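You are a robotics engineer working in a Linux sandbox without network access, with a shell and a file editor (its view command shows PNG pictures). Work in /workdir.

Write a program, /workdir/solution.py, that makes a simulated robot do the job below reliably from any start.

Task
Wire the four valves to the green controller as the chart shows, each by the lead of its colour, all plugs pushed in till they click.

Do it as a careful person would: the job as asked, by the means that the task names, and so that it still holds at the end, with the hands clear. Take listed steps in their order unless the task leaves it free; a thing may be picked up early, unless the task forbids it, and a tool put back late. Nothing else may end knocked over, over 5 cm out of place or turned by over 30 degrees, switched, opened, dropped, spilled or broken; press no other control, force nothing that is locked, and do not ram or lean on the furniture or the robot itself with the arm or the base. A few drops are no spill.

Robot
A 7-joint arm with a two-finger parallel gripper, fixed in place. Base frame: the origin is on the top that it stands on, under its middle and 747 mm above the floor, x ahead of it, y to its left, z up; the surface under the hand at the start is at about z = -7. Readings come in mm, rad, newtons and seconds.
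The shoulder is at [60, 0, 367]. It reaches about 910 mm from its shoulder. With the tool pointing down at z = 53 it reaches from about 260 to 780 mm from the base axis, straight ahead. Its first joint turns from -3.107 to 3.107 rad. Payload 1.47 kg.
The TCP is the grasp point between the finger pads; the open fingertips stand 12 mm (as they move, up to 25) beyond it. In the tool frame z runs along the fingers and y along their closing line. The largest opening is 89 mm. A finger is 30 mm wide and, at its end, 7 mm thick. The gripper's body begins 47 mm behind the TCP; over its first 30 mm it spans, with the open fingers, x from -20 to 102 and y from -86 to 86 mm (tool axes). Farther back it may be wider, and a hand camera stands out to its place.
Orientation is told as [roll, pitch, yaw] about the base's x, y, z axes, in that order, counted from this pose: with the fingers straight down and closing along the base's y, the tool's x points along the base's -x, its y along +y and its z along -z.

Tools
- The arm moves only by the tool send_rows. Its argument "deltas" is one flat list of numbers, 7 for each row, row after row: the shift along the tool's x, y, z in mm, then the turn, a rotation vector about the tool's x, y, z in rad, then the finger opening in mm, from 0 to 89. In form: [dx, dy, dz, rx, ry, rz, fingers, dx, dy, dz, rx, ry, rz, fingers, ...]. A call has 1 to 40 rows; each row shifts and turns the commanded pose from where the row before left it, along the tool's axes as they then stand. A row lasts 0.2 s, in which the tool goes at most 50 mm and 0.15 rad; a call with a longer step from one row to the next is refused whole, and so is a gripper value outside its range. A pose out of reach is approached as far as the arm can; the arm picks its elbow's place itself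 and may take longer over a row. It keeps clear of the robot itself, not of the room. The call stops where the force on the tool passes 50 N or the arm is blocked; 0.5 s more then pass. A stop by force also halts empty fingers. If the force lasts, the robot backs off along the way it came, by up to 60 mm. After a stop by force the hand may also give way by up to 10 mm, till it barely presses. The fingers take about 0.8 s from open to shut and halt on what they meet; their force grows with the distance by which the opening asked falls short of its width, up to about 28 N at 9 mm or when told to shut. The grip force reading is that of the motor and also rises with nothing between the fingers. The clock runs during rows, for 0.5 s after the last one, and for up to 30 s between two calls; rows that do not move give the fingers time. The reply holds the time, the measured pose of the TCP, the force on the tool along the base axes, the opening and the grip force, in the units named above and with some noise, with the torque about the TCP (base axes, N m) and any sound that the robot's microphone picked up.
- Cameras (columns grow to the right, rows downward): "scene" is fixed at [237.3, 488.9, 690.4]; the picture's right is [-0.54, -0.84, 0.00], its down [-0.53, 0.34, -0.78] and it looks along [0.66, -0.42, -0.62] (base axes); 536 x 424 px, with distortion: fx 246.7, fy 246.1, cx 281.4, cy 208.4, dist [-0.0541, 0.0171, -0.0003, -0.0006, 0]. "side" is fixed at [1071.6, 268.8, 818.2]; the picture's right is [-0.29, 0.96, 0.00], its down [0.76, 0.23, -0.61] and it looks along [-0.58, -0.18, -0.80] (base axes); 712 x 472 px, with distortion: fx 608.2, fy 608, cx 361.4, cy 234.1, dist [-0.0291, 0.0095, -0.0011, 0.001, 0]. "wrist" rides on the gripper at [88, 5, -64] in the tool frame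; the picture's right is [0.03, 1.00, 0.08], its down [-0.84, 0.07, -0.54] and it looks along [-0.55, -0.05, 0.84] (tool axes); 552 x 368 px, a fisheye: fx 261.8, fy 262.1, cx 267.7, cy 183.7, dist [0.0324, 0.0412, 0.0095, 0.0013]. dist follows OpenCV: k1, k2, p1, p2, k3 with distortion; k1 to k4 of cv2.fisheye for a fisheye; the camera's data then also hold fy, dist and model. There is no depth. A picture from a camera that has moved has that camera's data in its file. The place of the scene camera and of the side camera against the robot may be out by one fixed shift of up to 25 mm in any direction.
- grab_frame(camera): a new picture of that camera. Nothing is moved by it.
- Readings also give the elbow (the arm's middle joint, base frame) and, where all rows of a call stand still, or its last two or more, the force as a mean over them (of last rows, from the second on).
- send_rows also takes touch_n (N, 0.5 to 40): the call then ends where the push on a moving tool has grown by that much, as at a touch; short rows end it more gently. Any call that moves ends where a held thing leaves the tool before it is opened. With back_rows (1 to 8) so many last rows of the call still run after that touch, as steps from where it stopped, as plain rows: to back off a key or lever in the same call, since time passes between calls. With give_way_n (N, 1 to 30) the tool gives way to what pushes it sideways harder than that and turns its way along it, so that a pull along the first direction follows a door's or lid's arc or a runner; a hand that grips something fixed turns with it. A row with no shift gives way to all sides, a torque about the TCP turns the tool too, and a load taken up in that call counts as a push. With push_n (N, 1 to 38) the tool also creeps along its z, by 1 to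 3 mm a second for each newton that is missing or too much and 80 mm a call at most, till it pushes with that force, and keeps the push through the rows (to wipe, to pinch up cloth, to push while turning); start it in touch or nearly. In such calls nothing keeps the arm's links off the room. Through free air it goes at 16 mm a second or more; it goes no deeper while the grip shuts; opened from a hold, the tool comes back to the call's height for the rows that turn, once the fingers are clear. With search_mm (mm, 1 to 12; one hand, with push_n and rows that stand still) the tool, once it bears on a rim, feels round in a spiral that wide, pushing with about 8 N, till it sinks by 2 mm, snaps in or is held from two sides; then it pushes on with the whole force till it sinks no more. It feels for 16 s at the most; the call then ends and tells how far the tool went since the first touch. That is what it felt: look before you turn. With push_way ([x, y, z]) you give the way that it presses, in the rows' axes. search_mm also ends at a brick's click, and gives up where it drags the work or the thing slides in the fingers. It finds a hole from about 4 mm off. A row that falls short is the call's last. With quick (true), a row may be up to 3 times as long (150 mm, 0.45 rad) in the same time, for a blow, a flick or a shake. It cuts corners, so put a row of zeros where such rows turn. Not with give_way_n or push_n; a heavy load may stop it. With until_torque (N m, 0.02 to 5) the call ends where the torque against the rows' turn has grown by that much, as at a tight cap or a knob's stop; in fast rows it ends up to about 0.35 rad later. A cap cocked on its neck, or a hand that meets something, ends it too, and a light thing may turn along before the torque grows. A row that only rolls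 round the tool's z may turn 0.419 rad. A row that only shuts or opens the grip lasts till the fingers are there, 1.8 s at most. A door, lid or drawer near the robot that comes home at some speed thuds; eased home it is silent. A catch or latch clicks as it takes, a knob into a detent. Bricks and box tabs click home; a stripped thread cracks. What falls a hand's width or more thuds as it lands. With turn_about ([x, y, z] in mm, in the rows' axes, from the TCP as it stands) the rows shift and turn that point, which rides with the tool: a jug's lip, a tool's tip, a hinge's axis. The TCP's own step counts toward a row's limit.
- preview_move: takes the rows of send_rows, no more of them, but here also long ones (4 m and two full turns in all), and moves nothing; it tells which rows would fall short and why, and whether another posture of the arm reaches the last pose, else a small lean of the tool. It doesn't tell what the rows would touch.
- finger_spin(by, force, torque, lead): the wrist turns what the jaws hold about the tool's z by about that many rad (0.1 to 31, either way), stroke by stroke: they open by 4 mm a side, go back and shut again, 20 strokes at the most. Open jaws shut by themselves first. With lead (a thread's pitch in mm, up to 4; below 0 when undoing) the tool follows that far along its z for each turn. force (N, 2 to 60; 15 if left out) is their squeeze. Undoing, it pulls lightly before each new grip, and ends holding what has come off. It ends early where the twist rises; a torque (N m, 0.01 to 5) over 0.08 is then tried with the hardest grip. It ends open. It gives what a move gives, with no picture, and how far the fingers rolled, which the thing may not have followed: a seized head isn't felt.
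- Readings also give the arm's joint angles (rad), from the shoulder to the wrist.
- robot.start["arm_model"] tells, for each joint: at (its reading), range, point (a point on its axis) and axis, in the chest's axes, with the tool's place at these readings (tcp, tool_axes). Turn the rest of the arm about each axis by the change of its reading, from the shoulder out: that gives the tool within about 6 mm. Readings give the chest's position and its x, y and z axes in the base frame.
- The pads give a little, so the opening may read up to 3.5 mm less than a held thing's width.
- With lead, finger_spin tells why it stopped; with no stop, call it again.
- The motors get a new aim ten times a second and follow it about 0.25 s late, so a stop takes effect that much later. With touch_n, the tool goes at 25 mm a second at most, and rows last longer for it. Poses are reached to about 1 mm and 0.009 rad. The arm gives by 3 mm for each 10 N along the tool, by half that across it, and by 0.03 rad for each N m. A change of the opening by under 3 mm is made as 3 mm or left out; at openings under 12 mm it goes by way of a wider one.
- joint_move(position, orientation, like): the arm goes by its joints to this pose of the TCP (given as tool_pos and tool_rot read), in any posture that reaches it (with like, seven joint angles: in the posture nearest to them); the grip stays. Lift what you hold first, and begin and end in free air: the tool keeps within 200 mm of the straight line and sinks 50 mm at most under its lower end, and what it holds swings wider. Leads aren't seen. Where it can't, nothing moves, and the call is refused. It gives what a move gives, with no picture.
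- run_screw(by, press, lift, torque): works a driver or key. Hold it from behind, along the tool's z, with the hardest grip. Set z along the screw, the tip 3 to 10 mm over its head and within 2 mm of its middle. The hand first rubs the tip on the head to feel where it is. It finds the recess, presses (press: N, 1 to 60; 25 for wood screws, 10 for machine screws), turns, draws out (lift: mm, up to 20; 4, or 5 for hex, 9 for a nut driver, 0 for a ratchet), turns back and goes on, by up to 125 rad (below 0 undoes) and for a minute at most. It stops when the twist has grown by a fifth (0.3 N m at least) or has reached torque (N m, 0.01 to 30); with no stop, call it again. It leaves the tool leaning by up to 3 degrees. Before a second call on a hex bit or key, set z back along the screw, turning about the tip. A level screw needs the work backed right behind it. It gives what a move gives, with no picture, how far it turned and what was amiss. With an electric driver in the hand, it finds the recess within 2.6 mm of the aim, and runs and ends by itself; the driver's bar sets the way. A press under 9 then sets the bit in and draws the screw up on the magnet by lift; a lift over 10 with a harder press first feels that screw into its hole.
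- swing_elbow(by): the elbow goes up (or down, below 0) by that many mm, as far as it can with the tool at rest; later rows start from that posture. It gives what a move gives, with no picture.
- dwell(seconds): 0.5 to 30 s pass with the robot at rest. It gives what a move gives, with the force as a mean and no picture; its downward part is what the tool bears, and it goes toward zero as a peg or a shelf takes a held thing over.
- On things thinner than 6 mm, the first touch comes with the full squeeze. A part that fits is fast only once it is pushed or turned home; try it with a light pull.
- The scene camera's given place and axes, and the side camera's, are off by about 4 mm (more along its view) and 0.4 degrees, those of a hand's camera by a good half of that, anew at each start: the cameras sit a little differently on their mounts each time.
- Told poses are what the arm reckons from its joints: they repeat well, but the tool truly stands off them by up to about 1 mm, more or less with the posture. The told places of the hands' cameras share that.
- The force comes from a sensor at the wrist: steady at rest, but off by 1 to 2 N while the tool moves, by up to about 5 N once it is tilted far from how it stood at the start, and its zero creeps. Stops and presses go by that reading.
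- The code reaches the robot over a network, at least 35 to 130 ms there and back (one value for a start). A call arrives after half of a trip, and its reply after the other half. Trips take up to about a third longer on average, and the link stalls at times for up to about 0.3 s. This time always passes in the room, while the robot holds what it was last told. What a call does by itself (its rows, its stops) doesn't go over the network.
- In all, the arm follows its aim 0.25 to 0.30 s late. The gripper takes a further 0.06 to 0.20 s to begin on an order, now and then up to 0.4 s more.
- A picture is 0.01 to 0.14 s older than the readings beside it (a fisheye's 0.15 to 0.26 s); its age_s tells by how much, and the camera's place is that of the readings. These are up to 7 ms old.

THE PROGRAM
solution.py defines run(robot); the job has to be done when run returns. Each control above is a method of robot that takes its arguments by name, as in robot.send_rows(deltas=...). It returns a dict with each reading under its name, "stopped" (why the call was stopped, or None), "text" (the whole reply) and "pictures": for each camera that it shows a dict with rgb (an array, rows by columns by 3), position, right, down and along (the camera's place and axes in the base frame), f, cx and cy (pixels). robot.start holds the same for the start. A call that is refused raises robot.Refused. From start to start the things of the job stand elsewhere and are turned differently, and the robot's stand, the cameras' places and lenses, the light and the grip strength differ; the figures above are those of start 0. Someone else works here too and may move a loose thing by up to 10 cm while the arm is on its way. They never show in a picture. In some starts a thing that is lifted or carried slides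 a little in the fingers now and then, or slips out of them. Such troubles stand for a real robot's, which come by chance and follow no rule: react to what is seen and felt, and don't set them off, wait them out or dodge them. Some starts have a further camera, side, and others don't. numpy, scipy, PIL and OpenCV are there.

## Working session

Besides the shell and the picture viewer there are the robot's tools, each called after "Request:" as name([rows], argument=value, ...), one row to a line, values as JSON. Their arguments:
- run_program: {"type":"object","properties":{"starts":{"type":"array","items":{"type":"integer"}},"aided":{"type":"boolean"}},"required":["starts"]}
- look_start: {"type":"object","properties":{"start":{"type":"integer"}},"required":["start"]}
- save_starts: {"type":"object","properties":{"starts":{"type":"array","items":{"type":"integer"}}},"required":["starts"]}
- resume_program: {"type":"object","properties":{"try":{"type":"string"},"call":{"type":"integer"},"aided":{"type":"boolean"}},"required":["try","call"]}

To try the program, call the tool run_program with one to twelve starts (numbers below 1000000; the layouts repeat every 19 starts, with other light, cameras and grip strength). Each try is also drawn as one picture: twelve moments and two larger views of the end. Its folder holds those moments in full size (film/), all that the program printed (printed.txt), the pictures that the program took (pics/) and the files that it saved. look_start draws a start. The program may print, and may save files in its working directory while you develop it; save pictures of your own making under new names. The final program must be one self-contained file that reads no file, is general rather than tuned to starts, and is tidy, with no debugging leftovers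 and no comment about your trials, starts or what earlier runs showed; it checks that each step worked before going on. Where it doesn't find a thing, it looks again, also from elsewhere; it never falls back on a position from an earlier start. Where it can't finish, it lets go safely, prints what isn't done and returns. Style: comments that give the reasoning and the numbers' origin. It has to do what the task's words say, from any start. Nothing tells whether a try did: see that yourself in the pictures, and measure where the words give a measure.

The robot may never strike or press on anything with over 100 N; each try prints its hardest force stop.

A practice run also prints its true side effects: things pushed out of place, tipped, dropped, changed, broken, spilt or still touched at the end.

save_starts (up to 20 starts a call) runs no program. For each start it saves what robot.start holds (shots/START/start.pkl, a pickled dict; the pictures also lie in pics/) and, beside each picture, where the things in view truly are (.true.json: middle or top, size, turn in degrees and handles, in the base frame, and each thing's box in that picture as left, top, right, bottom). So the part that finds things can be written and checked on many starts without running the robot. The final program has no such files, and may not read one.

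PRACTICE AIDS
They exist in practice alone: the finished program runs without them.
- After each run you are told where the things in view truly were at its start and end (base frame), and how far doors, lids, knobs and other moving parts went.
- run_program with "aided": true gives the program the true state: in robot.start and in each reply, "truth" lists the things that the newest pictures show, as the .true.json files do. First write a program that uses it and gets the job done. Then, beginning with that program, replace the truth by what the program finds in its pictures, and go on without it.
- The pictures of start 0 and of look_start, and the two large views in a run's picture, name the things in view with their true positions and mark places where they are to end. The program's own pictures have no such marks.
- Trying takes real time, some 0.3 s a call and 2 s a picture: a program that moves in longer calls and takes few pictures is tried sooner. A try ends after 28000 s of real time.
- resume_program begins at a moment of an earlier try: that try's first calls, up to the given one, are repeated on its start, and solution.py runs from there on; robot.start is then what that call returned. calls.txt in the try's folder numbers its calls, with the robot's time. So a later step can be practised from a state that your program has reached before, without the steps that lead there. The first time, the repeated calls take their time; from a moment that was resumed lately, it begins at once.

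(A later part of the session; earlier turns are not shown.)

View /tmp/m_side_0.png

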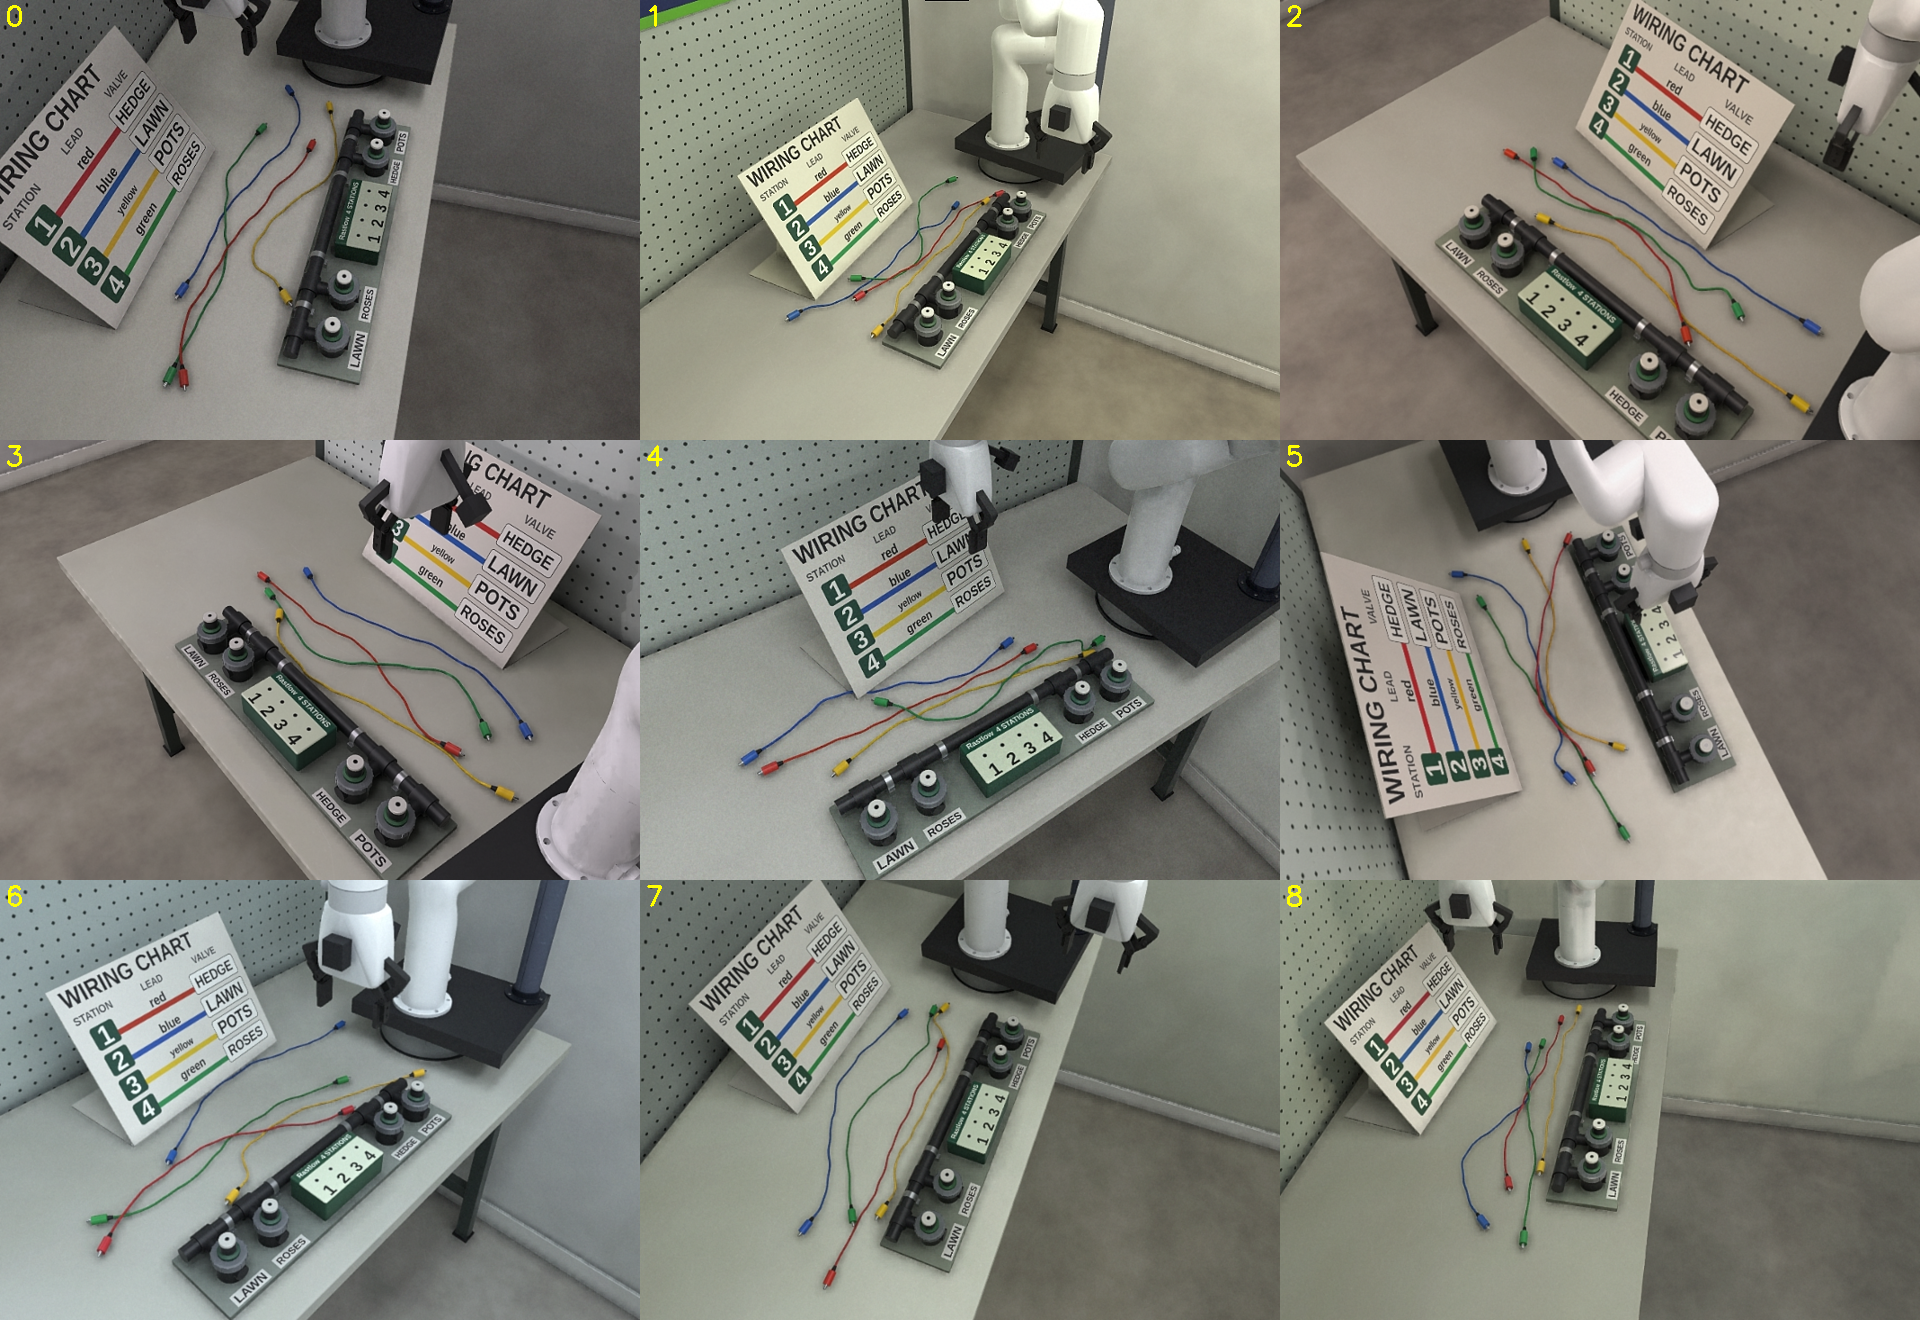

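View /tmp/m_side_1.png

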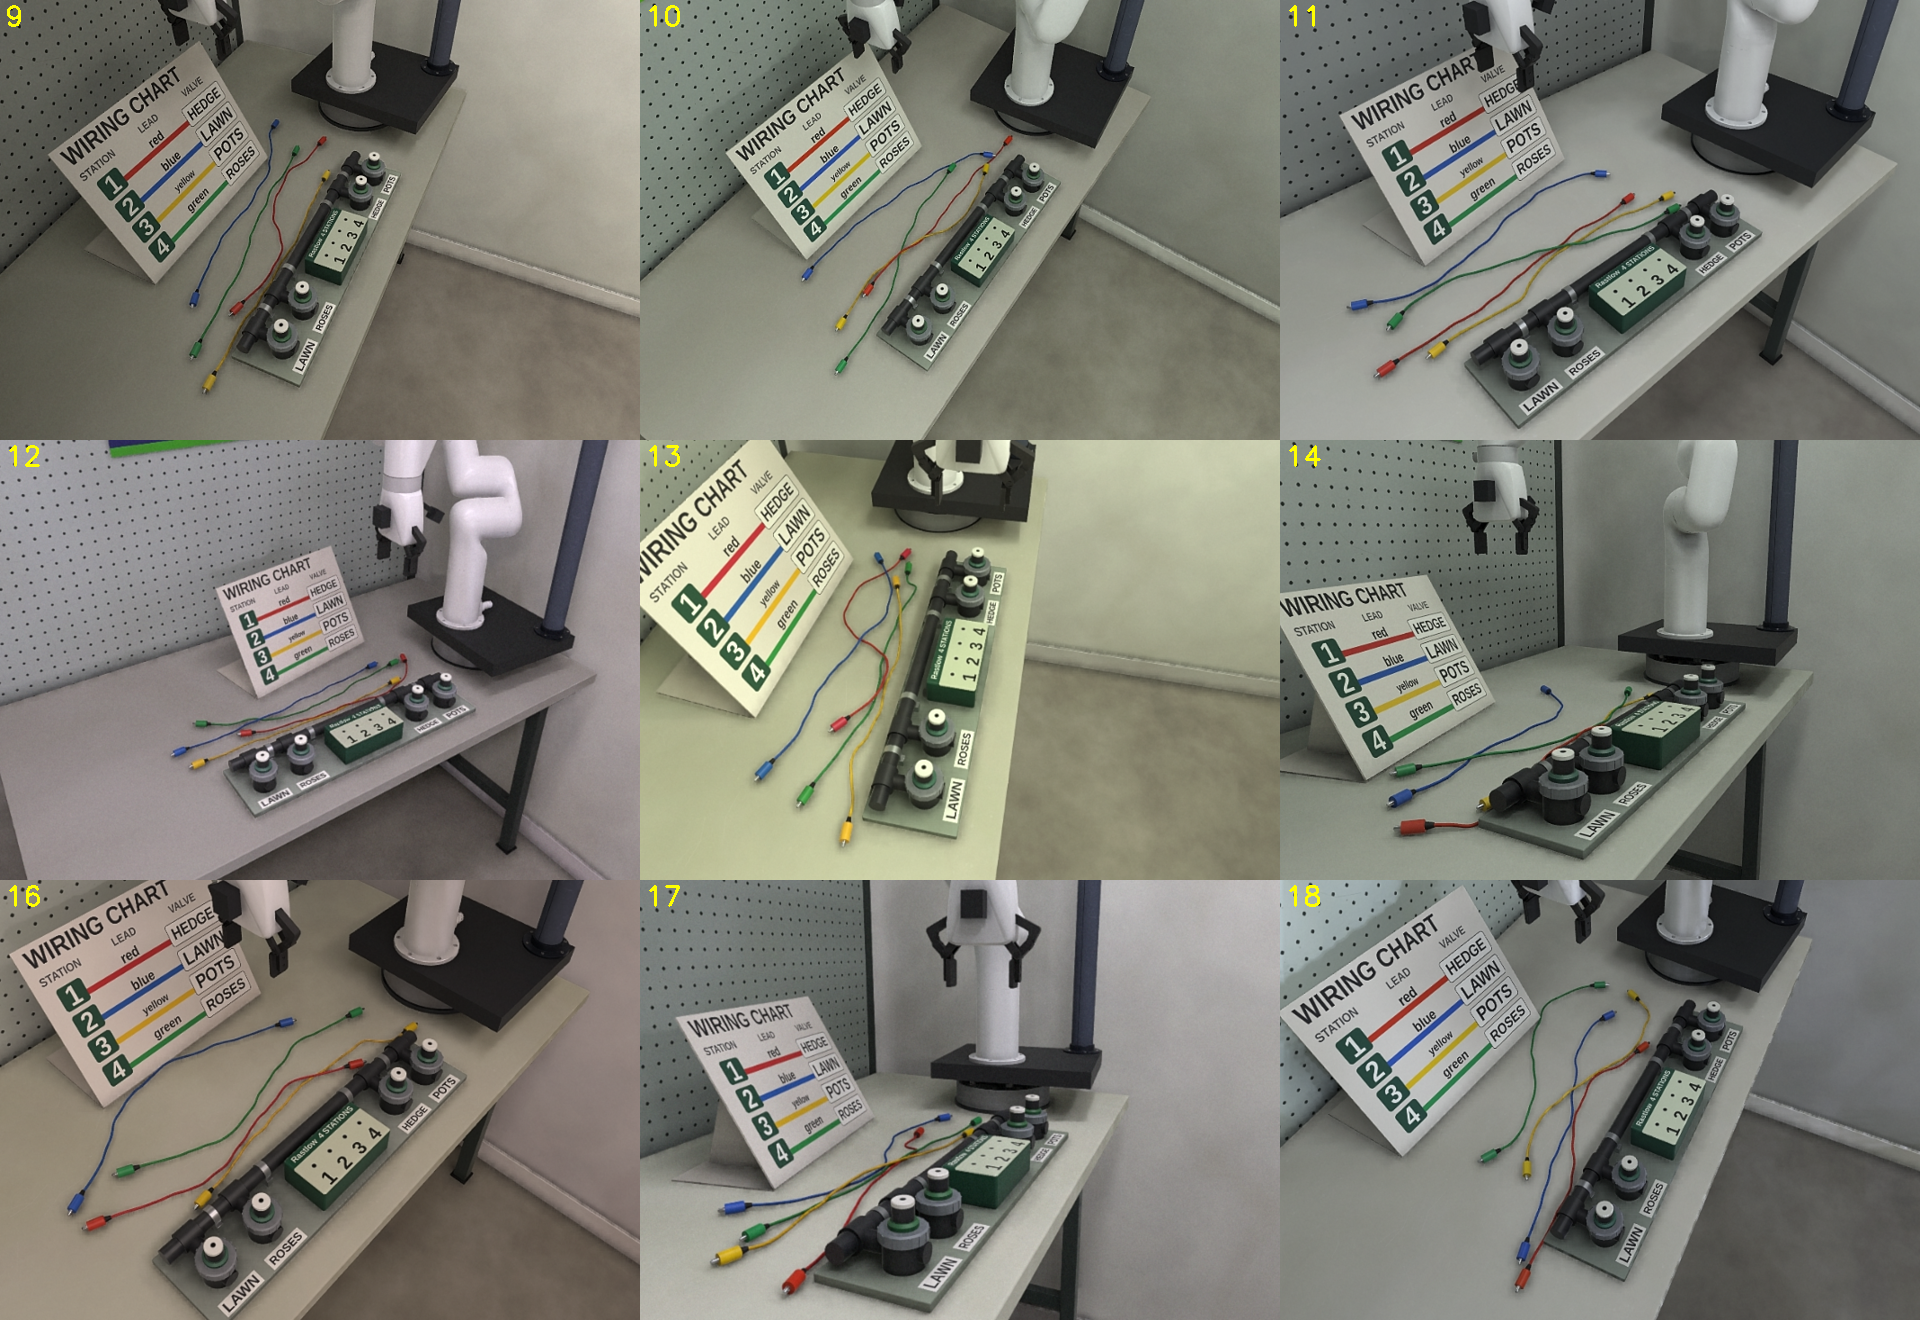

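View /tmp/m_scene_0.png

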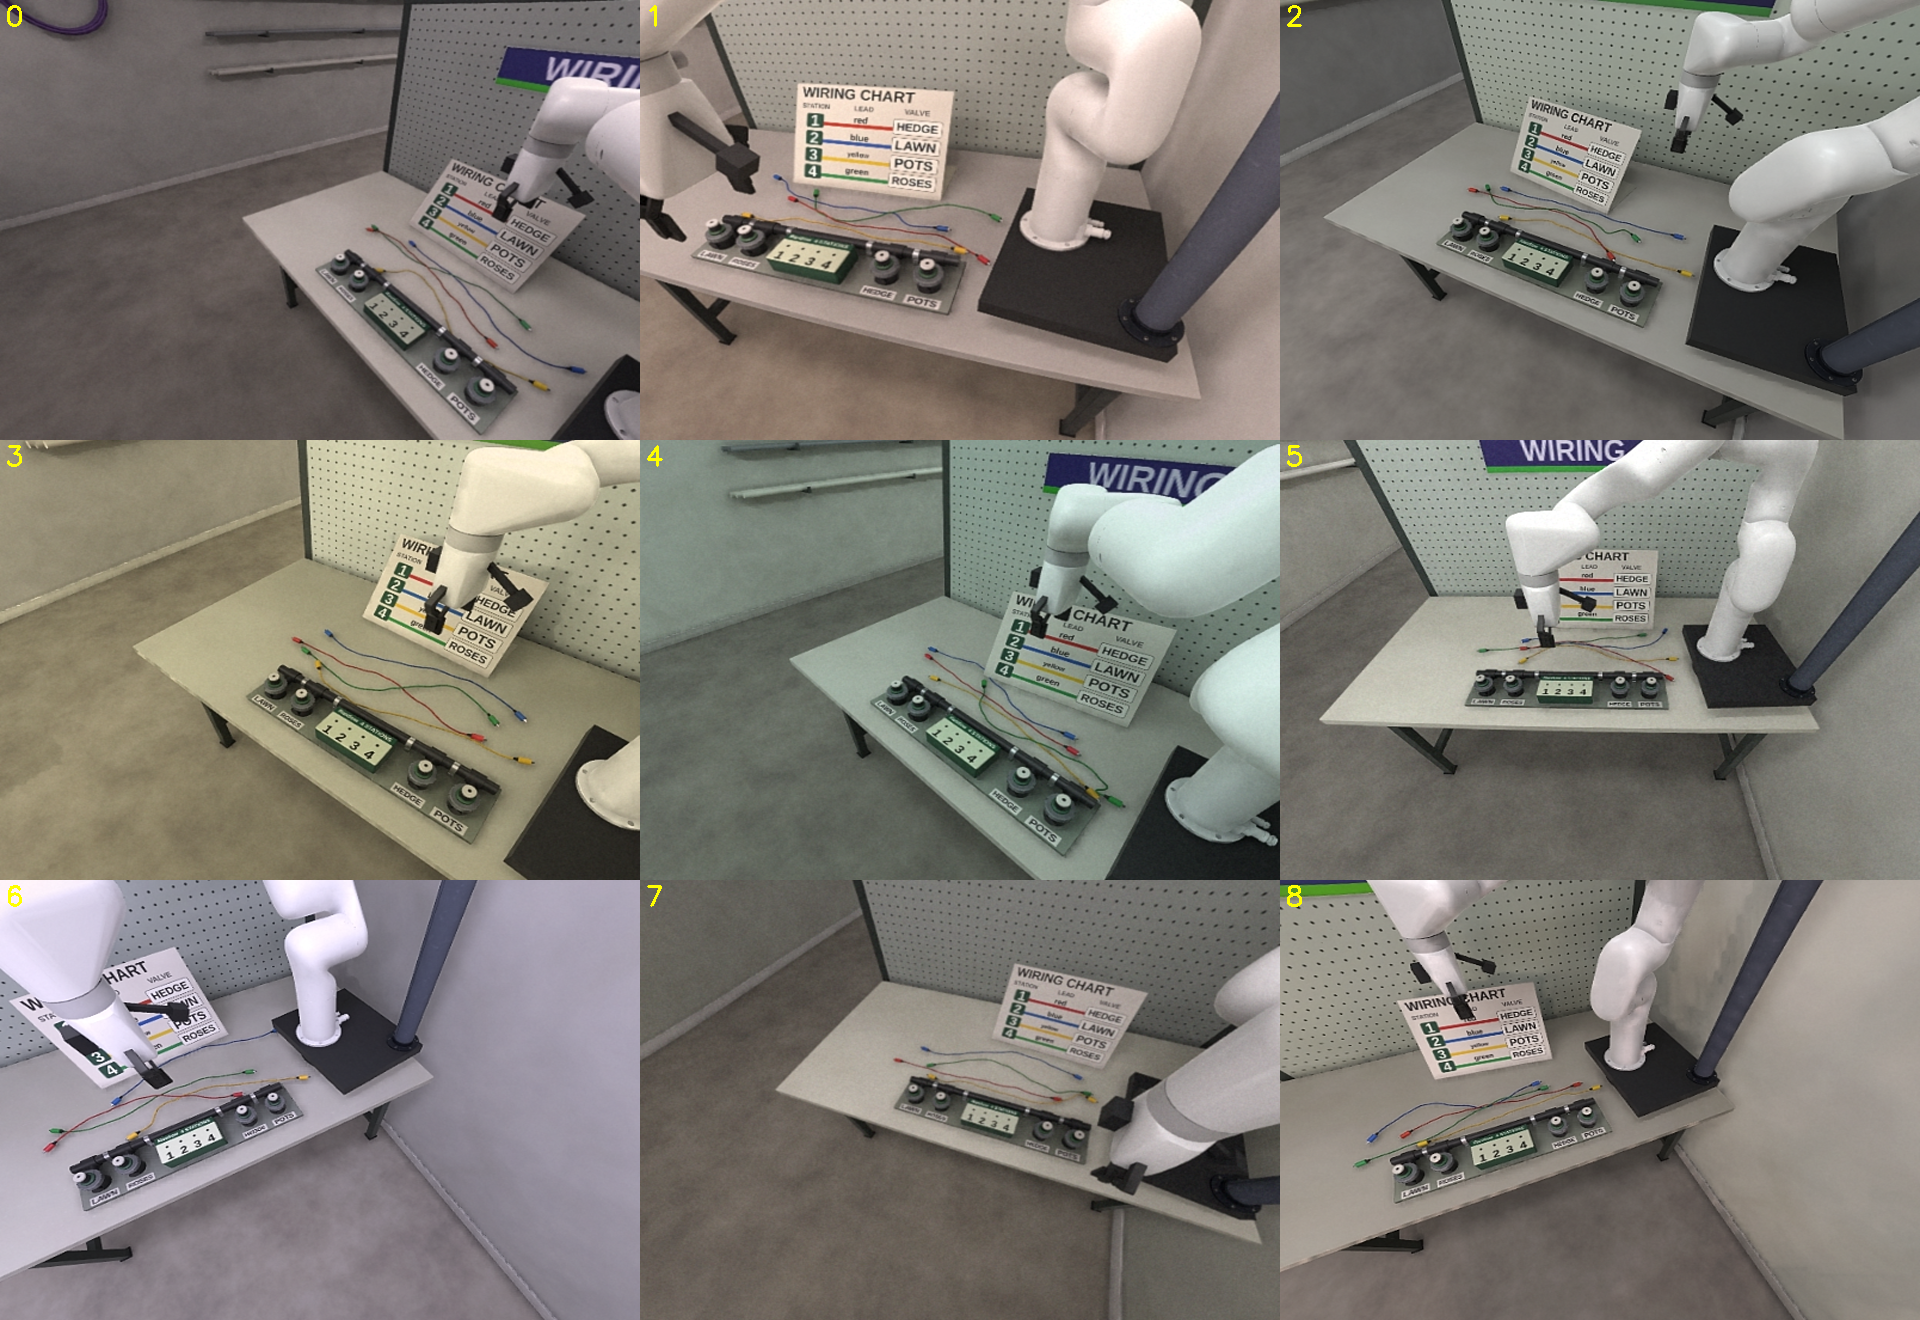

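View /tmp/m_wrist_0.png

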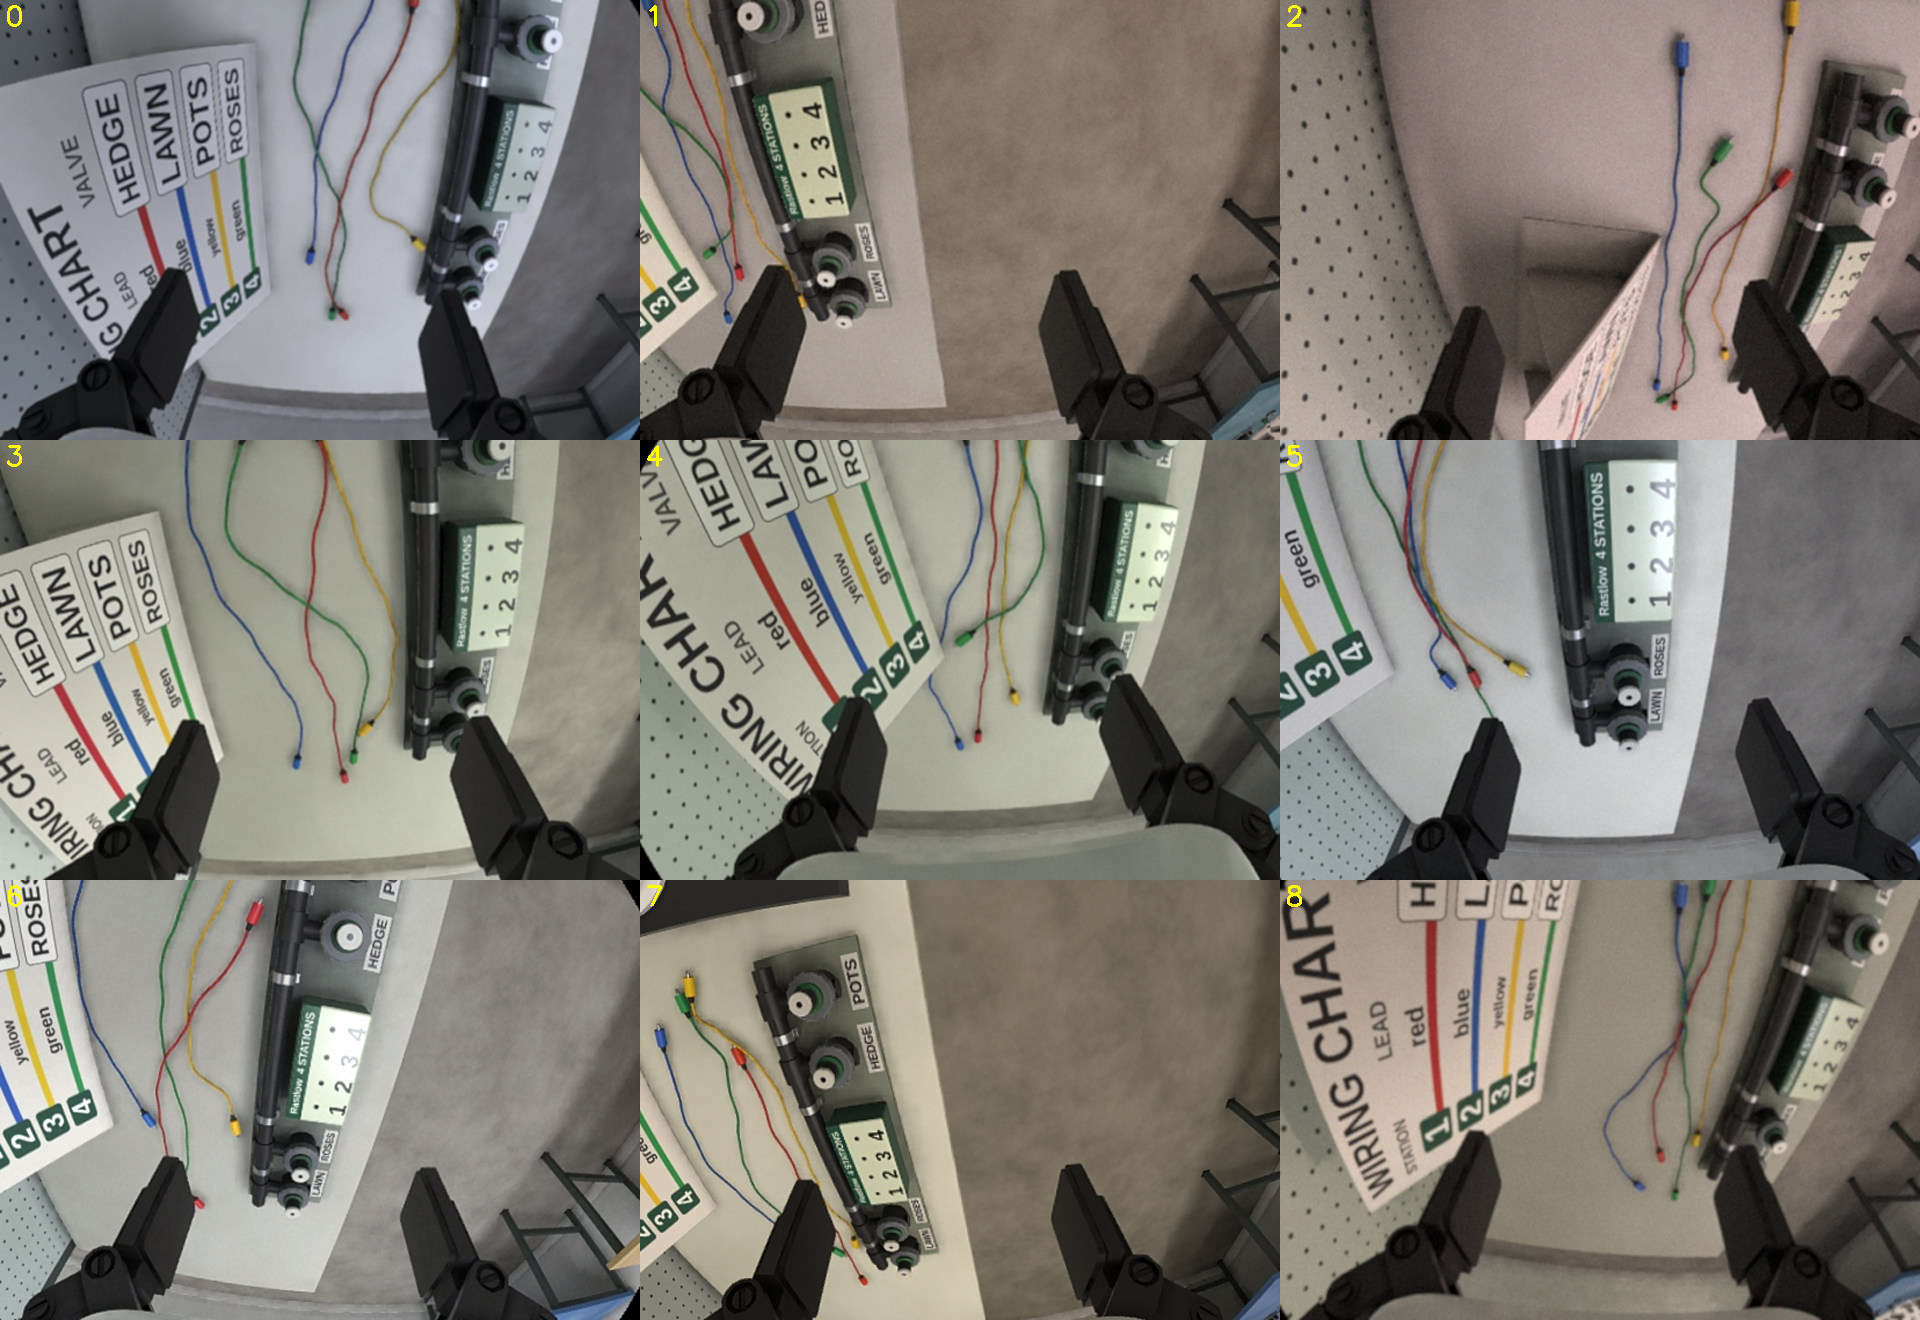

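```bash
cd /workdir; python - <<'E'
import pickle,glob,numpy as np,cv2,json
ids=[i for i in range(20) if i!=15]
for i in ids:
    T={}
    for cam in ['scene','side','wrist']:
        for t in json.load(open(f'shots/{i}/pics/000_{cam}.true.json'))['things']:
            T[(t['name'],tuple(t['centre']))]=t
    o=[]
    for k,t in sorted(T.items()):
        if 'lead' in t['name']: continue
        o.append(f"{t['name'][:1]}{[int(v) for v in t['centre']]}".replace(' ','')+(f"{t['size']} {t['yaw']}" if 'chart' in t['name'] else ''))
    print(i,' '.join(o), set(tuple(t['size']) for t in T.values() if 'plug' in t['name']))
E
```

```text
0 b[161,-98,0] b[701,-108,0] g[293,-112,0] g[842,-60,0] r[308,5,0] r[839,-35,0] w[587,-279,125][417.0, 191.0, 264.0] -179.0 y[188,8,0] y[659,73,0] {(14.0, 14.0, 33.0)}
1 b[290,-21,4] b[831,-78,4] g[188,-101,4] g[666,-48,4] r[173,49,4] r[708,-1,4] y[226,36,4] y[765,100,4] {(14.0, 14.0, 33.0)}
2 b[201,-140,4] b[769,-157,4] g[310,-87,4] g[825,-145,4] r[351,5,4] r[863,-113,4] w[594,-299,122][398.0, 183.0, 252.0] 166.0 y[157,-11,4] y[696,-29,4] {(14.0, 14.0, 34.0)}
3 b[250,-137,2] b[787,-63,2] g[287,-83,2] g[773,37,2] r[289,-18,2] r[826,23,2] w[575,-293,123][405.0, 186.0, 256.0] -178.0 y[190,-30,2] y[708,52,2] {(14.0, 14.0, 33.0)}
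4 b[330,-87,0] b[872,-146,0] g[173,23,1] g[624,-115,0] r[302,-46,0] r[852,-107,0] w[461,-275,126][421.0, 193.0, 266.0] -171.0 y[215,38,0] y[754,-32,0] {(15.0, 15.0, 35.0)}
5 b[172,-212,7] b[678,-156,7] g[253,-185,7] g[813,-102,7] r[196,51,7] r[676,-112,7] y[169,-44,7] y[664,-40,7] {(14.0, 14.0, 33.0)}
6 b[107,-177,3] b[645,-182,3] g[274,-56,3] g[810,-179,4] r[346,5,3] r[838,-127,4] y[159,62,3] y[648,-34,4] {(14.0, 14.0, 33.0)}
7 b[264,-113,4] b[794,-8,4] g[222,-55,5] g[737,59,4] r[303,11,4] r[848,84,4] y[202,-34,4] y[705,100,5] {(14.0, 14.0, 33.0)}
8 b[333,-94,6] b[847,-85,6] g[315,-60,6] g[875,-6,6] r[214,-27,6] r[756,-57,6] w[425,-327,128][411.0, 188.0, 260.0] 169.0 y[164,15,6] y[712,-1,6] {(14.0, 14.0, 34.0)}
9 b[190,-151,-2] b[720,18,-2] g[252,-47,-2] g[800,88,-2] r[187,-8,-2] r[696,98,-2] w[523,-180,124][419.0, 192.0, 265.0] -177.0 y[292,63,-2] y[835,146,-2] {(14.0, 14.0, 33.0)}
10 b[223,-27,0] b[724,-242,0] g[301,-95,0] g[861,-55,0] r[153,-5,0] r[692,-99,0] w[469,-327,125][418.0, 192.0, 264.0] 171.0 y[263,-17,0] y[785,-108,0] {(14.0, 14.0, 33.0)}
11 b[299,-154,4] b[831,-226,4] g[287,20,4] g[811,-151,4] r[321,-65,4] r[870,-88,4] w[515,-323,121][390.0, 179.0, 247.0] -175.0 y[263,-11,4] y[800,-58,4] {(14.0, 14.0, 33.0)}
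12 b[298,-52,3] b[860,33,3] g[240,-36,3] g[787,-38,3] r[207,-44,3] r[709,44,3] w[464,-203,119][390.0, 179.0, 246.0] -164.0 y[287,37,3] y[837,89,3] {(14.0, 14.0, 35.0)}
13 b[232,-98,7] b[769,-146,7] g[253,-25,7] g[797,-67,7] r[207,-39,7] r[667,-57,7] w[449,-272,136][430.0, 197.0, 272.0] 174.0 y[301,-41,7] y[841,11,7] {(14.0, 14.0, 35.0)}
14 b[280,-235,2] b[803,-122,2] g[210,-71,2] g[735,-184,2] r[336,11,2] r[849,-57,2] w[600,-333,118][390.0, 179.0, 246.0] -169.0 y[224,-6,2] y[760,-13,2] {(15.0, 15.0, 35.0)}
16 b[318,-127,-2] b[834,-87,-2] g[202,-47,-2] g[746,-83,-2] r[308,43,-2] r[832,-40,-2] w[496,-314,116][397.0, 182.0, 251.0] -178.0 y[163,59,-2] y[694,49,-2] {(15.0, 15.0, 35.0)}
17 b[191,-77,1] b[694,-213,1] g[196,-6,1] g[749,-140,1] r[301,-92,1] r[829,-27,1] w[426,-303,118][392.0, 180.0, 248.0] -176.0 y[276,2,1] y[804,-133,1] {(14.0, 14.0, 35.0)}
18 b[291,-54,1] b[818,115,1] g[216,-123,1] g[711,-47,1] r[334,56,1] r[852,140,1] w[582,-273,124][412.0, 189.0, 260.0] -179.0 y[208,-47,1] y[698,31,1] {(14.0, 14.0, 35.0)}
19 b[161,-98,0] b[701,-108,0] g[293,-112,0] g[842,-60,0] r[308,5,0] r[839,-35,0] y[188,8,0] y[659,73,0] {(14.0, 14.0, 33.0)}
```

```bash
mkdir -p /workdir/dev && cd /workdir && cat > dev/base.py <<'E'
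import numpy as np, cv2, pickle, time
from scipy.spatial.transform import Rotation as Rot
R0=np.diag([-1.,1.,-1.])
UP=np.array([0,0,1.])
def unit(v):
    v=np.asarray(v,float); return v/np.linalg.norm(v)
def rot_of(rpy): return Rot.from_euler('xyz',rpy).as_matrix()@R0
def rpy_of(R): return Rot.from_matrix(R@R0.T).as_euler('xyz')
def frame(z,x):
    z=unit(z); x=unit(np.asarray(x,float)-z*np.dot(x,z)); return np.c_[x,np.cross(z,x),z]
def lean(az,th):
    a=np.array([np.cos(az),np.sin(az),0])
    return frame(a*np.sin(th)-UP*np.cos(th), a*np.cos(th)+UP*np.sin(th))
class Arm:
    def __init__(s,robot):
        s.r=robot; s.take(robot.start); s.grip=89.; s.n=0
    def take(s,o):
        s.o=o; s.p=np.array(o['tool_pos'],float); s.R=rot_of(o['tool_rot']); return o
    def rows(s,p,R,step=40,turn=0.13):
        n=int(max(1,np.ceil(np.linalg.norm(p-s.p)/step),np.ceil(Rot.from_matrix(s.R.T@R).magnitude()/turn)))
        rv=Rot.from_matrix(s.R.T@R).as_rotvec()/n; d=(p-s.p)/n; Rc=s.R; out=[]
        for i in range(n):
            out.append([*(Rc.T@d),*rv,s.grip]); Rc=Rc@Rot.from_rotvec(rv).as_matrix()
        return out
    def go(s,p=None,R=None,grip=None,step=40,**k):
        p=s.p if p is None else np.asarray(p,float); R=s.R if R is None else R
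        if grip is not None: s.grip=grip
        rows=s.rows(p,R,step)
        for i in range(0,len(rows),40):
            o=s.take(s.r.send_rows(deltas=[float(v) for r in rows[i:i+40] for v in r],**k))
        print('go',np.round(p,1),'err',np.round(s.p-p,1),np.round(Rot.from_matrix(s.R@R.T).as_rotvec(),3),'F',o['ft_force'],'w',o['gripper_width'],o['gripper_force'],o['stopped'],'t',o['time_s'],o['joint angles'])
        return o
    def jgo(s,p,R,**k):
        o=s.take(s.r.joint_move(position=[float(v) for v in p],orientation=[float(v) for v in rpy_of(R)],**k))
        print('jgo',np.round(p,1),'err',np.round(s.p-p,1),o['stopped'],'t',o['time_s'],o['joint angles'])
        return o
    def pic(s,name,cam='wrist'):
        o=s.r.grab_frame(camera=cam); P=o['pictures'][cam]
        P=dict(P); P['tp']=s.p; P['tR']=s.R; P['truth']=o.get('truth'); P['w']=s.o['gripper_width']
        pickle.dump(P,open(f'{name}.pkl','wb')); return P
E
cat dev/base.py > solution.py; cat >> solution.py <<'E'
def run(robot):
    A=Arm(robot)
    print(robot.start.get('truth'))
    t=time.time()
    o=A.go([450,20,300])
    print(o['text'],o.keys(),o['pictures'].keys(),time.time()-t)
    o=robot.grab_frame(camera='wrist'); print(o['text'],o.keys(),time.time()-t)
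    A.go([520,60,250],lean(np.pi,0.5)); A.pic('a')
    A.go([520,140,110],lean(np.pi,0.5)); A.pic('b')
    A.go([640,140,130],lean(np.pi,0.2)); A.pic('c')
    A.go([400,10,150],lean(np.pi,0.78)); A.pic('d')
    A.go([325,5,70],lean(np.pi,0.78),grip=30); A.pic('e'); A.pic('es','side')
    A.go([325,5,40],lean(np.pi,0.78),grip=30); A.pic('f'); A.pic('fs','side')
    A.go([325,-50,60],grip=14); A.pic('g')
    o=A.go([325,-50,0],touch_n=3); print(o['text']); A.pic('h'); A.pic('hs','side')
    A.go([325,-50,60]);A.go([325,-50,60],lean(np.pi,0));
    o=A.go([325,-50,0],touch_n=3); print(o['text'])
    o=robot.dwell(seconds=1); print(o['text'])
    A.go([325,-50,60]);A.go([325,-50,60],grip=89)
    o=A.go([325,-50,-10],touch_n=3); print(o['text'])
    A.go([325,-50,100])
    print(robot.preview_move(deltas=[0,0,0,0,0,3.0,89,0,600,0,0,0,0,89]))
E
```

```text
(no output)
```

Request:
run_program(starts=[0], aided=true)

```text
start 0: the program ran to its end; ended at 28 s after 30 calls; force stops 0; side effects: none; picture: runs/002_start0/film.png
truly, at the start (base frame, mm): red lead middle [576.0, -49.0, -3.0]; red plug middle [839.0, -35.0, 0.0], turned -64.0 degrees; red plug middle [308.0, 5.0, 0.0], turned 86.0 degrees; blue lead middle [423.0, -77.0, -5.0]; blue plug middle [701.0, -108.0, 0.0], turned -100.0 degrees; blue plug middle [161.0, -98.0, 0.0], turned 141.0 degrees; yellow lead middle [440.0, 25.0, -5.0]; yellow plug middle [659.0, 73.0, 0.0], turned -41.0 degrees; yellow plug middle [188.0, 8.0, 0.0], turned 117.0 degrees; green lead middle [566.0, -89.0, -4.0]; green plug middle [842.0, -60.0, 0.0], turned -26.0 degrees; green plug middle [293.0, -112.0, 0.0], turned -104.0 degrees; wiring chart middle [587.0, -279.0, 125.0], turned -179.0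 degrees
truly, at the end (base frame, mm): red lead middle [574.0, -48.0, -3.0]; red plug middle [841.0, -38.0, 0.0], turned -71.0 degrees; red plug middle [307.0, 6.0, 0.0], turned 86.0 degrees; blue lead middle [423.0, -78.0, -5.0]; blue plug middle [701.0, -108.0, 0.0], turned 81.0 degrees; blue plug middle [157.0, -97.0, 0.0], turned 129.0 degrees; yellow lead middle [440.0, 25.0, -5.0]; yellow plug middle [659.0, 73.0, 0.0], turned -41.0 degrees; yellow plug middle [188.0, 8.0, 0.0], turned 117.0 degrees; green lead middle [566.0, -89.0, -4.0]; green plug middle [842.0, -60.0, 0.0], turned -17.0 degrees; green plug middle [293.0, -112.0, 0.0], turned -104.0 degrees; wiring chart middle [587.0, -279.0, 125.0], turned -179.0 degrees
0.4, -0.1] w 88.8 0.1 None t 28.1 [-2.227, -0.131, 2.215, 2.915, 0.607, 0.182, 2.536]
{'stopped': None, 'text': "would fall short: row 1, 2 (row 1: the arm would meet the robot's body; short by 0.0 mm and 2.496 rad; no clear posture reaches the last pose from here; it does with the tool turned by [-0.262, -0.035, 0.0] rad about the base axes)", 'would fall short': "row 1, 2 (row 1: the arm would meet the robot's body; short by 0.0 mm and 2.496 rad; no clear posture reaches the last pose from here; it does with the tool turned by [-0.262, -0.035, 0.0] rad about the base axes)", 'truth': [{'name': 'red lead', 'centre': [574.0, -48.0, -3.0], 'corners': [[819.0, -49.0, 1.0], [819.0, -49.0, 1.0], [330.0, 4.0, 0.0], [330.0, 4.0, 0.0]], 'top_z': 1.0}, {'name': 'red plug', 'centre': [841.0, -38.0, 0.0], 'size': [14.0, 14.0, 33.0], 'yaw': -71.0, 'tilt': 88, 'foot_top_z': [-9.0, 10.0]}, {'name': 'red plug', 'centre': [307.0, 6.0, 0.0], 'size': [14.0, 14.0, 33.0], 'yaw': 86.0, 'tilt': 90, 'foot_top_z': [-8.0, 8.0]}, {'name': 'blue lead', 'centre':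 [423.0, -78.0, -5.0], 'corners': [[677.0, -104.0, 0.0], [677.0, -104.0, 0.0], [176.0, -82.0, 0.0], [176.0, -82.0, 0.0]], 'top_z': 0.0}, {'name': 'blue plug', 'centre': [701.0, -108.0, 0.0], 'size': [14.0, 14.0, 33.0], 'yaw': 81.0, 'tilt': 90, 'foot_top_z': [-7.0, 7.0]}, {'name': 'blue plug', 'centre': [157.0, -97.0, 0.0], 'size': [14.0, 14.0, 33.0], 'yaw': 129.0, 'tilt': 90, 'foot_top_z': [-7.0, 7.0]}, {'name': 'yellow lead', 'centre': [440.0, 25.0, -5.0], 'corners': [[609.0, -7.0, -5.0], [643.0, 55.0, 0.0], [209.0, 18.0, 0.0], [209.0, 18.0, 0.0]], 'top_z': 0.0}, {'name': 'yellow plug', 'centre': [659.0, 73.0, 0.0], 'size': [14.0, 14.0, 33.0], 'yaw': -41.0, 'tilt': 90, 'foot_top_z': [-8.0, 7.0]}, {'name': 'yellow plug', 'centre': [188.0, 8.0, 0.0], 'size': [14.0, 14.0, 33.0], 'yaw': 117.0, 'tilt': 90, 'foot_top_z': [-7.0, 7.0]}, {'name': 'green lead', 'centre': [566.0, -89.0, -4.0], 'corners': [[316.0, -118.0, 0.0], [818.0, -60.0, 0.0], [818.0, -60.0, 0.0], [316.0, -118.0, 0.0]], 'top_z': 0.0}, {'name': 'green plug', 'centre': [842.0, -60.0, 0.0], 'size': [14.0, 14.0, 33.0], 'yaw': -17.0, 'tilt': 90, 'foot_top_z': [-7.0, 7.0]}, {'name': 'green plug', 'centre': [293.0, -112.0, 0.0], 'size': [14.0, 14.0, 33.0], 'yaw': -104.0, 'tilt': 90, 'foot_top_z': [-7.0, 7.0]}, {'name': 'wiring chart', 'centre': [587.0, -279.0, 125.0], 'size': [417.0, 191.0, 264.0], 'yaw': -179.0, 'tilt': 0, 'foot_top_z': [-7.0, 256.0]}], 'pictures': {}}
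```

```bash
cd /workdir/runs/002_start0; ls . pics; cut -c1-300 printed.txt; head -20 calls.txt | cut -c1-200
```

```text
.:
a.pkl
b.pkl
c.pkl
calls.txt
d.pkl
e.pkl
es.pkl
f.pkl
film
film.png
fs.pkl
g.pkl
h.pkl
hs.pkl
pics
printed.txt
solution.py

pics:
000_scene.json
000_scene.png
000_side.json
000_side.png
000_wrist.json
000_wrist.png
002_wrist.json
002_wrist.png
004_wrist.json
004_wrist.png
006_wrist.json
006_wrist.png
009_wrist.json
009_wrist.png
011_wrist.json
011_wrist.png
013_wrist.json
013_wrist.png
014_side.json
014_side.png
016_wrist.json
016_wrist.png
017_side.json
017_side.png
020_wrist.json
020_wrist.png
022_wrist.json
022_wrist.png
023_side.json
023_side.png
[{'name': 'red lead', 'centre': [576.0, -49.0, -3.0], 'corners': [[815.0, -51.0, 1.0], [818.0, -48.0, 1.0], [332.0, 3.0, 0.0], [332.0, 3.0, 0.0]], 'top_z': 1.0}, {'name': 'red plug', 'centre': [839.0, -35.0, 0.0], 'size': [14.0, 14.0, 33.0], 'yaw': -64.0, 'tilt': 88, 'foot_top_z': [-9.0, 10.0]}, {'n
go [450.  20. 300.] err [-0.1  0.1 -0.2] [-0.003 -0.     0.   ] F [0.4, -0.3, 0.2] w 88.8 0.0 None t 1.2 [-1.51, -1.086, 1.19, 2.281, 0.963, 1.515, 2.414]
time_s: 1.2
tool_pos: [449.9, 20.1, 299.8]
tool_rot: [-0.003, 0.0, 0.002]
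ft_force: [0.4, -0.3, 0.2]
wrist_torque: [0.03, 0.05, 0.01]
gripper_width: 88.8
gripper_force: 0.0
joint angles: [-1.51, -1.086, 1.19, 2.281, 0.963, 1.515, 2.414]
elbow: [93.1, 253.0, 520.9]
joints allow a turn about the tool's z of: [0.698, -6.109]
chest position: [-0.1, -0.1, 367.2]
chest axes: [[1.0, 0.0001, 0.0], [-0.0001, 1.0, 0.0], [0.0, 0.0, 1.0]] dict_keys(['stopped', 'text', 'time_s', 'tool_pos', 'tool_rot', 'ft_force', 'wrist_torque', 'gripper_width', 'gripper_force', 'joint angles', 'elbow', "joints allow a turn about the tool's z of", 'chest position', 'chest axes', '
taken dict_keys(['stopped', 'text', 'taken', 'truth', 'pictures']) 1.1686186790466309
go [520.  60. 250.] err [ 0.7 -0.4  0.7] [ 0.     0.006 -0.002] F [0.1, -0.1, 0.1] w 88.8 0.1 None t 2.7 [-2.142, -1.056, 1.733, 1.543, 0.815, 1.895, 2.653]
go [520. 140. 110.] err [ 0.3  0.9 -0.5] [ 0.005 -0.004 -0.001] F [-0.4, -0.2, 0.3] w 88.8 0.0 None t 4.4 [-2.072, -1.243, 1.913, 1.571, 1.047, 1.71, 2.773]
go [640. 140. 130.] err [-0.2 -0.1  0.1] [ 0.002  0.003 -0.   ] F [-0.4, -0.3, -0.2] w 88.8 0.0 None t 5.8 [-2.218, -1.29, 1.878, 1.319, 1.154, 1.55, 2.836]
go [400.  10. 150.] err [ 0.1 -0.8 -0.3] [-0.    -0.007 -0.002] F [-0.3, 0.0, 0.3] w 88.8 0.1 None t 7.9 [-2.061, -1.189, 1.827, 1.908, 0.777, 1.819, 2.447]
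go [325.   5.  70.] err [ 0.4 -1.1  0.3] [-0.005  0.002  0.005] F [-0.5, -0.1, 0.5] w 29.7 0.1 None t 9.2 [-1.939, -1.262, 1.948, 2.171, 0.923, 1.632, 2.375]
go [325.   5.  40.] err [-0.4  0.4 -0.1] [0.001 0.002 0.004] F [-0.3, -0.7, 0.3] w 29.7 0.0 None t 10.2 [-1.97, -1.306, 2.016, 2.143, 0.981, 1.595, 2.375]
go [325. -50.  60.] err [ 0.1 -0.1  0.2] [ 0.002 -0.002 -0.002] F [-0.5, -0.3, 0.2] w 13.5 0.0 None t 11.3 [-2.063, -1.318, 1.958, 2.157, 0.918, 1.583, 2.262]
go [325. -50.   0.] err [ 0.5  0.2 24.3] [-0.001  0.002  0.003] F [0.0, -0.3, 1.3] w 13.2 0.2 stopped in row 2: the force on the tool changed by as much as was asked; the commanded pose now lies on the row's line, as far along as the tool got t 13.8 [-2.108, -1.358, 2.042, 2.119, 0.97, 1.529, 2.278]
time_s: 13.8
tool_pos: [325.5, -49.8, 24.3]
tool_rot: [0.004, 0.782, 0.007]
ft_force: [0.0, -0.3, 1.3]
wrist_torque: [-0.01, -0.03, -0.01]
gripper_width: 13.2
gripper_force: 0.2
joint angles: [-2.108, -1.358, 2.042, 2.119, 0.97, 1.529, 2.278]
elbow: [249.1, 226.0, 406.0]
joints allow a turn about the tool's z of: [0.873, -5.934]
chest position: [-0.1, -0.1, 367.2]
chest axes: [[1.0, 0.0, 0.0], [0.0, 1.0, 0.0], [0.0, 0.0, 1.0]]
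stopped in row 2: the force on the tool changed by as much as was asked; the commanded pose now lies on the row's line, as far along as the tool got
go [325. -50.  60.] err [-1.1 -0.4  0.2] [-0.001 -0.004 -0.001] F [-0.2, -0.3, 0.4] w 13.5 0.1 None t 14.8 [-2.063, -1.306, 1.963, 2.166, 0.911, 1.569, 2.265]
go [325. -50.  60.] err [ 1.   0.6 -0.6] [-0.005  0.002 -0.003] F [-0.1, -0.2, 0.1] w 13.5 0.1 None t 16.6 [-1.604, -1.119, 1.85, 2.777, 1.655, 1.047, 1.95]
go [325. -50.   0.] err [ 0.3 -0.3 20.8] [ 0.002  0.001 -0.   ] F [-0.4, 0.9, 4.4] w 13.5 0.2 stopped in row 2: the force on the tool changed by as much as was asked; the commanded pose now lies on the row's line, as far along as the tool got t 19.1 [-1.707, -1.168, 2.016, 2.721, 1.801, 1.023, 1.888
time_s: 19.1
tool_pos: [325.3, -50.3, 20.8]
tool_rot: [-0.003, 0.003, -0.003]
ft_force: [-0.4, 0.9, 4.4]
wrist_torque: [0.05, 0.08, 0.01]
gripper_width: 13.5
gripper_force: 0.2
joint angles: [-1.707, -1.168, 2.016, 2.721, 1.801, 1.023, 1.888]
elbow: [145.0, 268.9, 461.1]
joints allow a turn about the tool's z of: [1.222, -5.236]
chest position: [-0.1, -0.1, 367.2]
chest axes: [[1.0, 0.0, 0.0], [0.0, 1.0, 0.0], [0.0, 0.0, 1.0]]
stopped in row 2: the force on the tool changed by as much as was asked; the commanded pose now lies on the row's line, as far along as the tool got
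time_s: 20.7
tool_pos: [325.3, -50.3, 20.8]
tool_rot: [-0.003, 0.003, -0.003]
ft_force: [-0.6, 0.7, 3.7]
mean force: [-0.45, 0.83, 3.87]
wrist_torque: [0.08, 0.02, 0.01]
gripper_width: 13.5
gripper_force: 0.6
joint angles: [-1.707, -1.168, 2.016, 2.721, 1.803, 1.021, 1.888]
elbow: [143.9, 268.9, 461.0]
chest position: [-0.1, -0.1, 367.2]
chest axes: [[1.0, 0.0, 0.0], [0.0, 1.0, 0.0], [0.0, 0.0, 1.0]]
go [325. -50.  60.] err [-0.4  0.5 -0.8] [-0.002 -0.001  0.   ] F [0.1, -0.2, 0.5] w 13.5 0.1 None t 21.5 [-1.607, -1.1, 1.855, 2.78, 1.651, 1.028, 1.946]
go [325. -50.  60.] err [ 0.9 -0.1  0.7] [0. 0. 0.] F [0.1, 0.1, 0.0] w 88.8 0.0 None t 22.9 [-1.609, -1.098, 1.847, 2.777, 1.642, 1.03, 1.948]
go [325. -50. -10.] err [ 0.2  0.  28.5] [ 0.002 -0.    -0.   ] F [0.4, -0.6, 1.3] w 88.8 0.9 stopped in row 2: the force on the tool changed by as much as was asked; the commanded pose now lies on the row's line, as far along as the tool got t 25.5 [-1.721, -1.154, 2.032, 2.717, 1.81, 1.002, 1.88]
time_s: 25.5
tool_pos: [325.2, -50.0, 18.5]
tool_rot: [-0.003, 0.002, -0.003]
ft_force: [0.4, -0.6, 1.3]
wrist_torque: [0.09, -0.01, -0.02]
gripper_width: 88.8
gripper_force: 0.9
joint angles: [-1.721, -1.154, 2.032, 2.717, 1.81, 1.002, 1.88]
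elbow: [147.8, 267.0, 464.2]
joints allow a turn about the tool's z of: [1.222, -5.236]
chest position: [-0.1, -0.1, 367.2]
chest axes: [[1.0, 0.0, 0.0], [0.0, 1.0, 0.0], [0.0, 0.0, 1.0]]
stopped in row 2: the force on the tool changed by as much as was asked; the commanded pose now lies on the row's line, as far along as the tool got
go [325. -50. 100.] err [ -0.5   0.4 -18.9] [ 0.001 -0.    -0.   ] F [0.0, -0.4, -0.1] w 88.8 0.1 None t 28.1 [-2.227, -0.131, 2.215, 2.915, 0.607, 0.182, 2.536]
{'stopped': None, 'text': "would fall short: row 1, 2 (row 1: the arm would meet the robot's body; short by 0.0 mm and 2.496 rad; no clear posture reaches the last pose from here; it does with the tool turned by [-0.262, -0.035, 0.0] rad about the base axes)", 'would fall short': "row 1, 2 (row 1: t
1 1.2 s send_rows
2 1.3 s grab_frame
3 2.7 s send_rows
4 2.8 s grab_frame
5 4.4 s send_rows
6 4.4 s grab_frame
7 5.8 s send_rows
8 5.9 s grab_frame
9 7.9 s send_rows
10 8.0 s grab_frame
11 9.2 s send_rows
12 9.3 s grab_frame
13 9.3 s grab_frame
14 10.2 s send_rows
15 10.2 s grab_frame
16 10.3 s grab_frame
17 11.3 s send_rows
18 11.4 s grab_frame
19 13.8 s send_rows
20 13.9 s grab_frame
```

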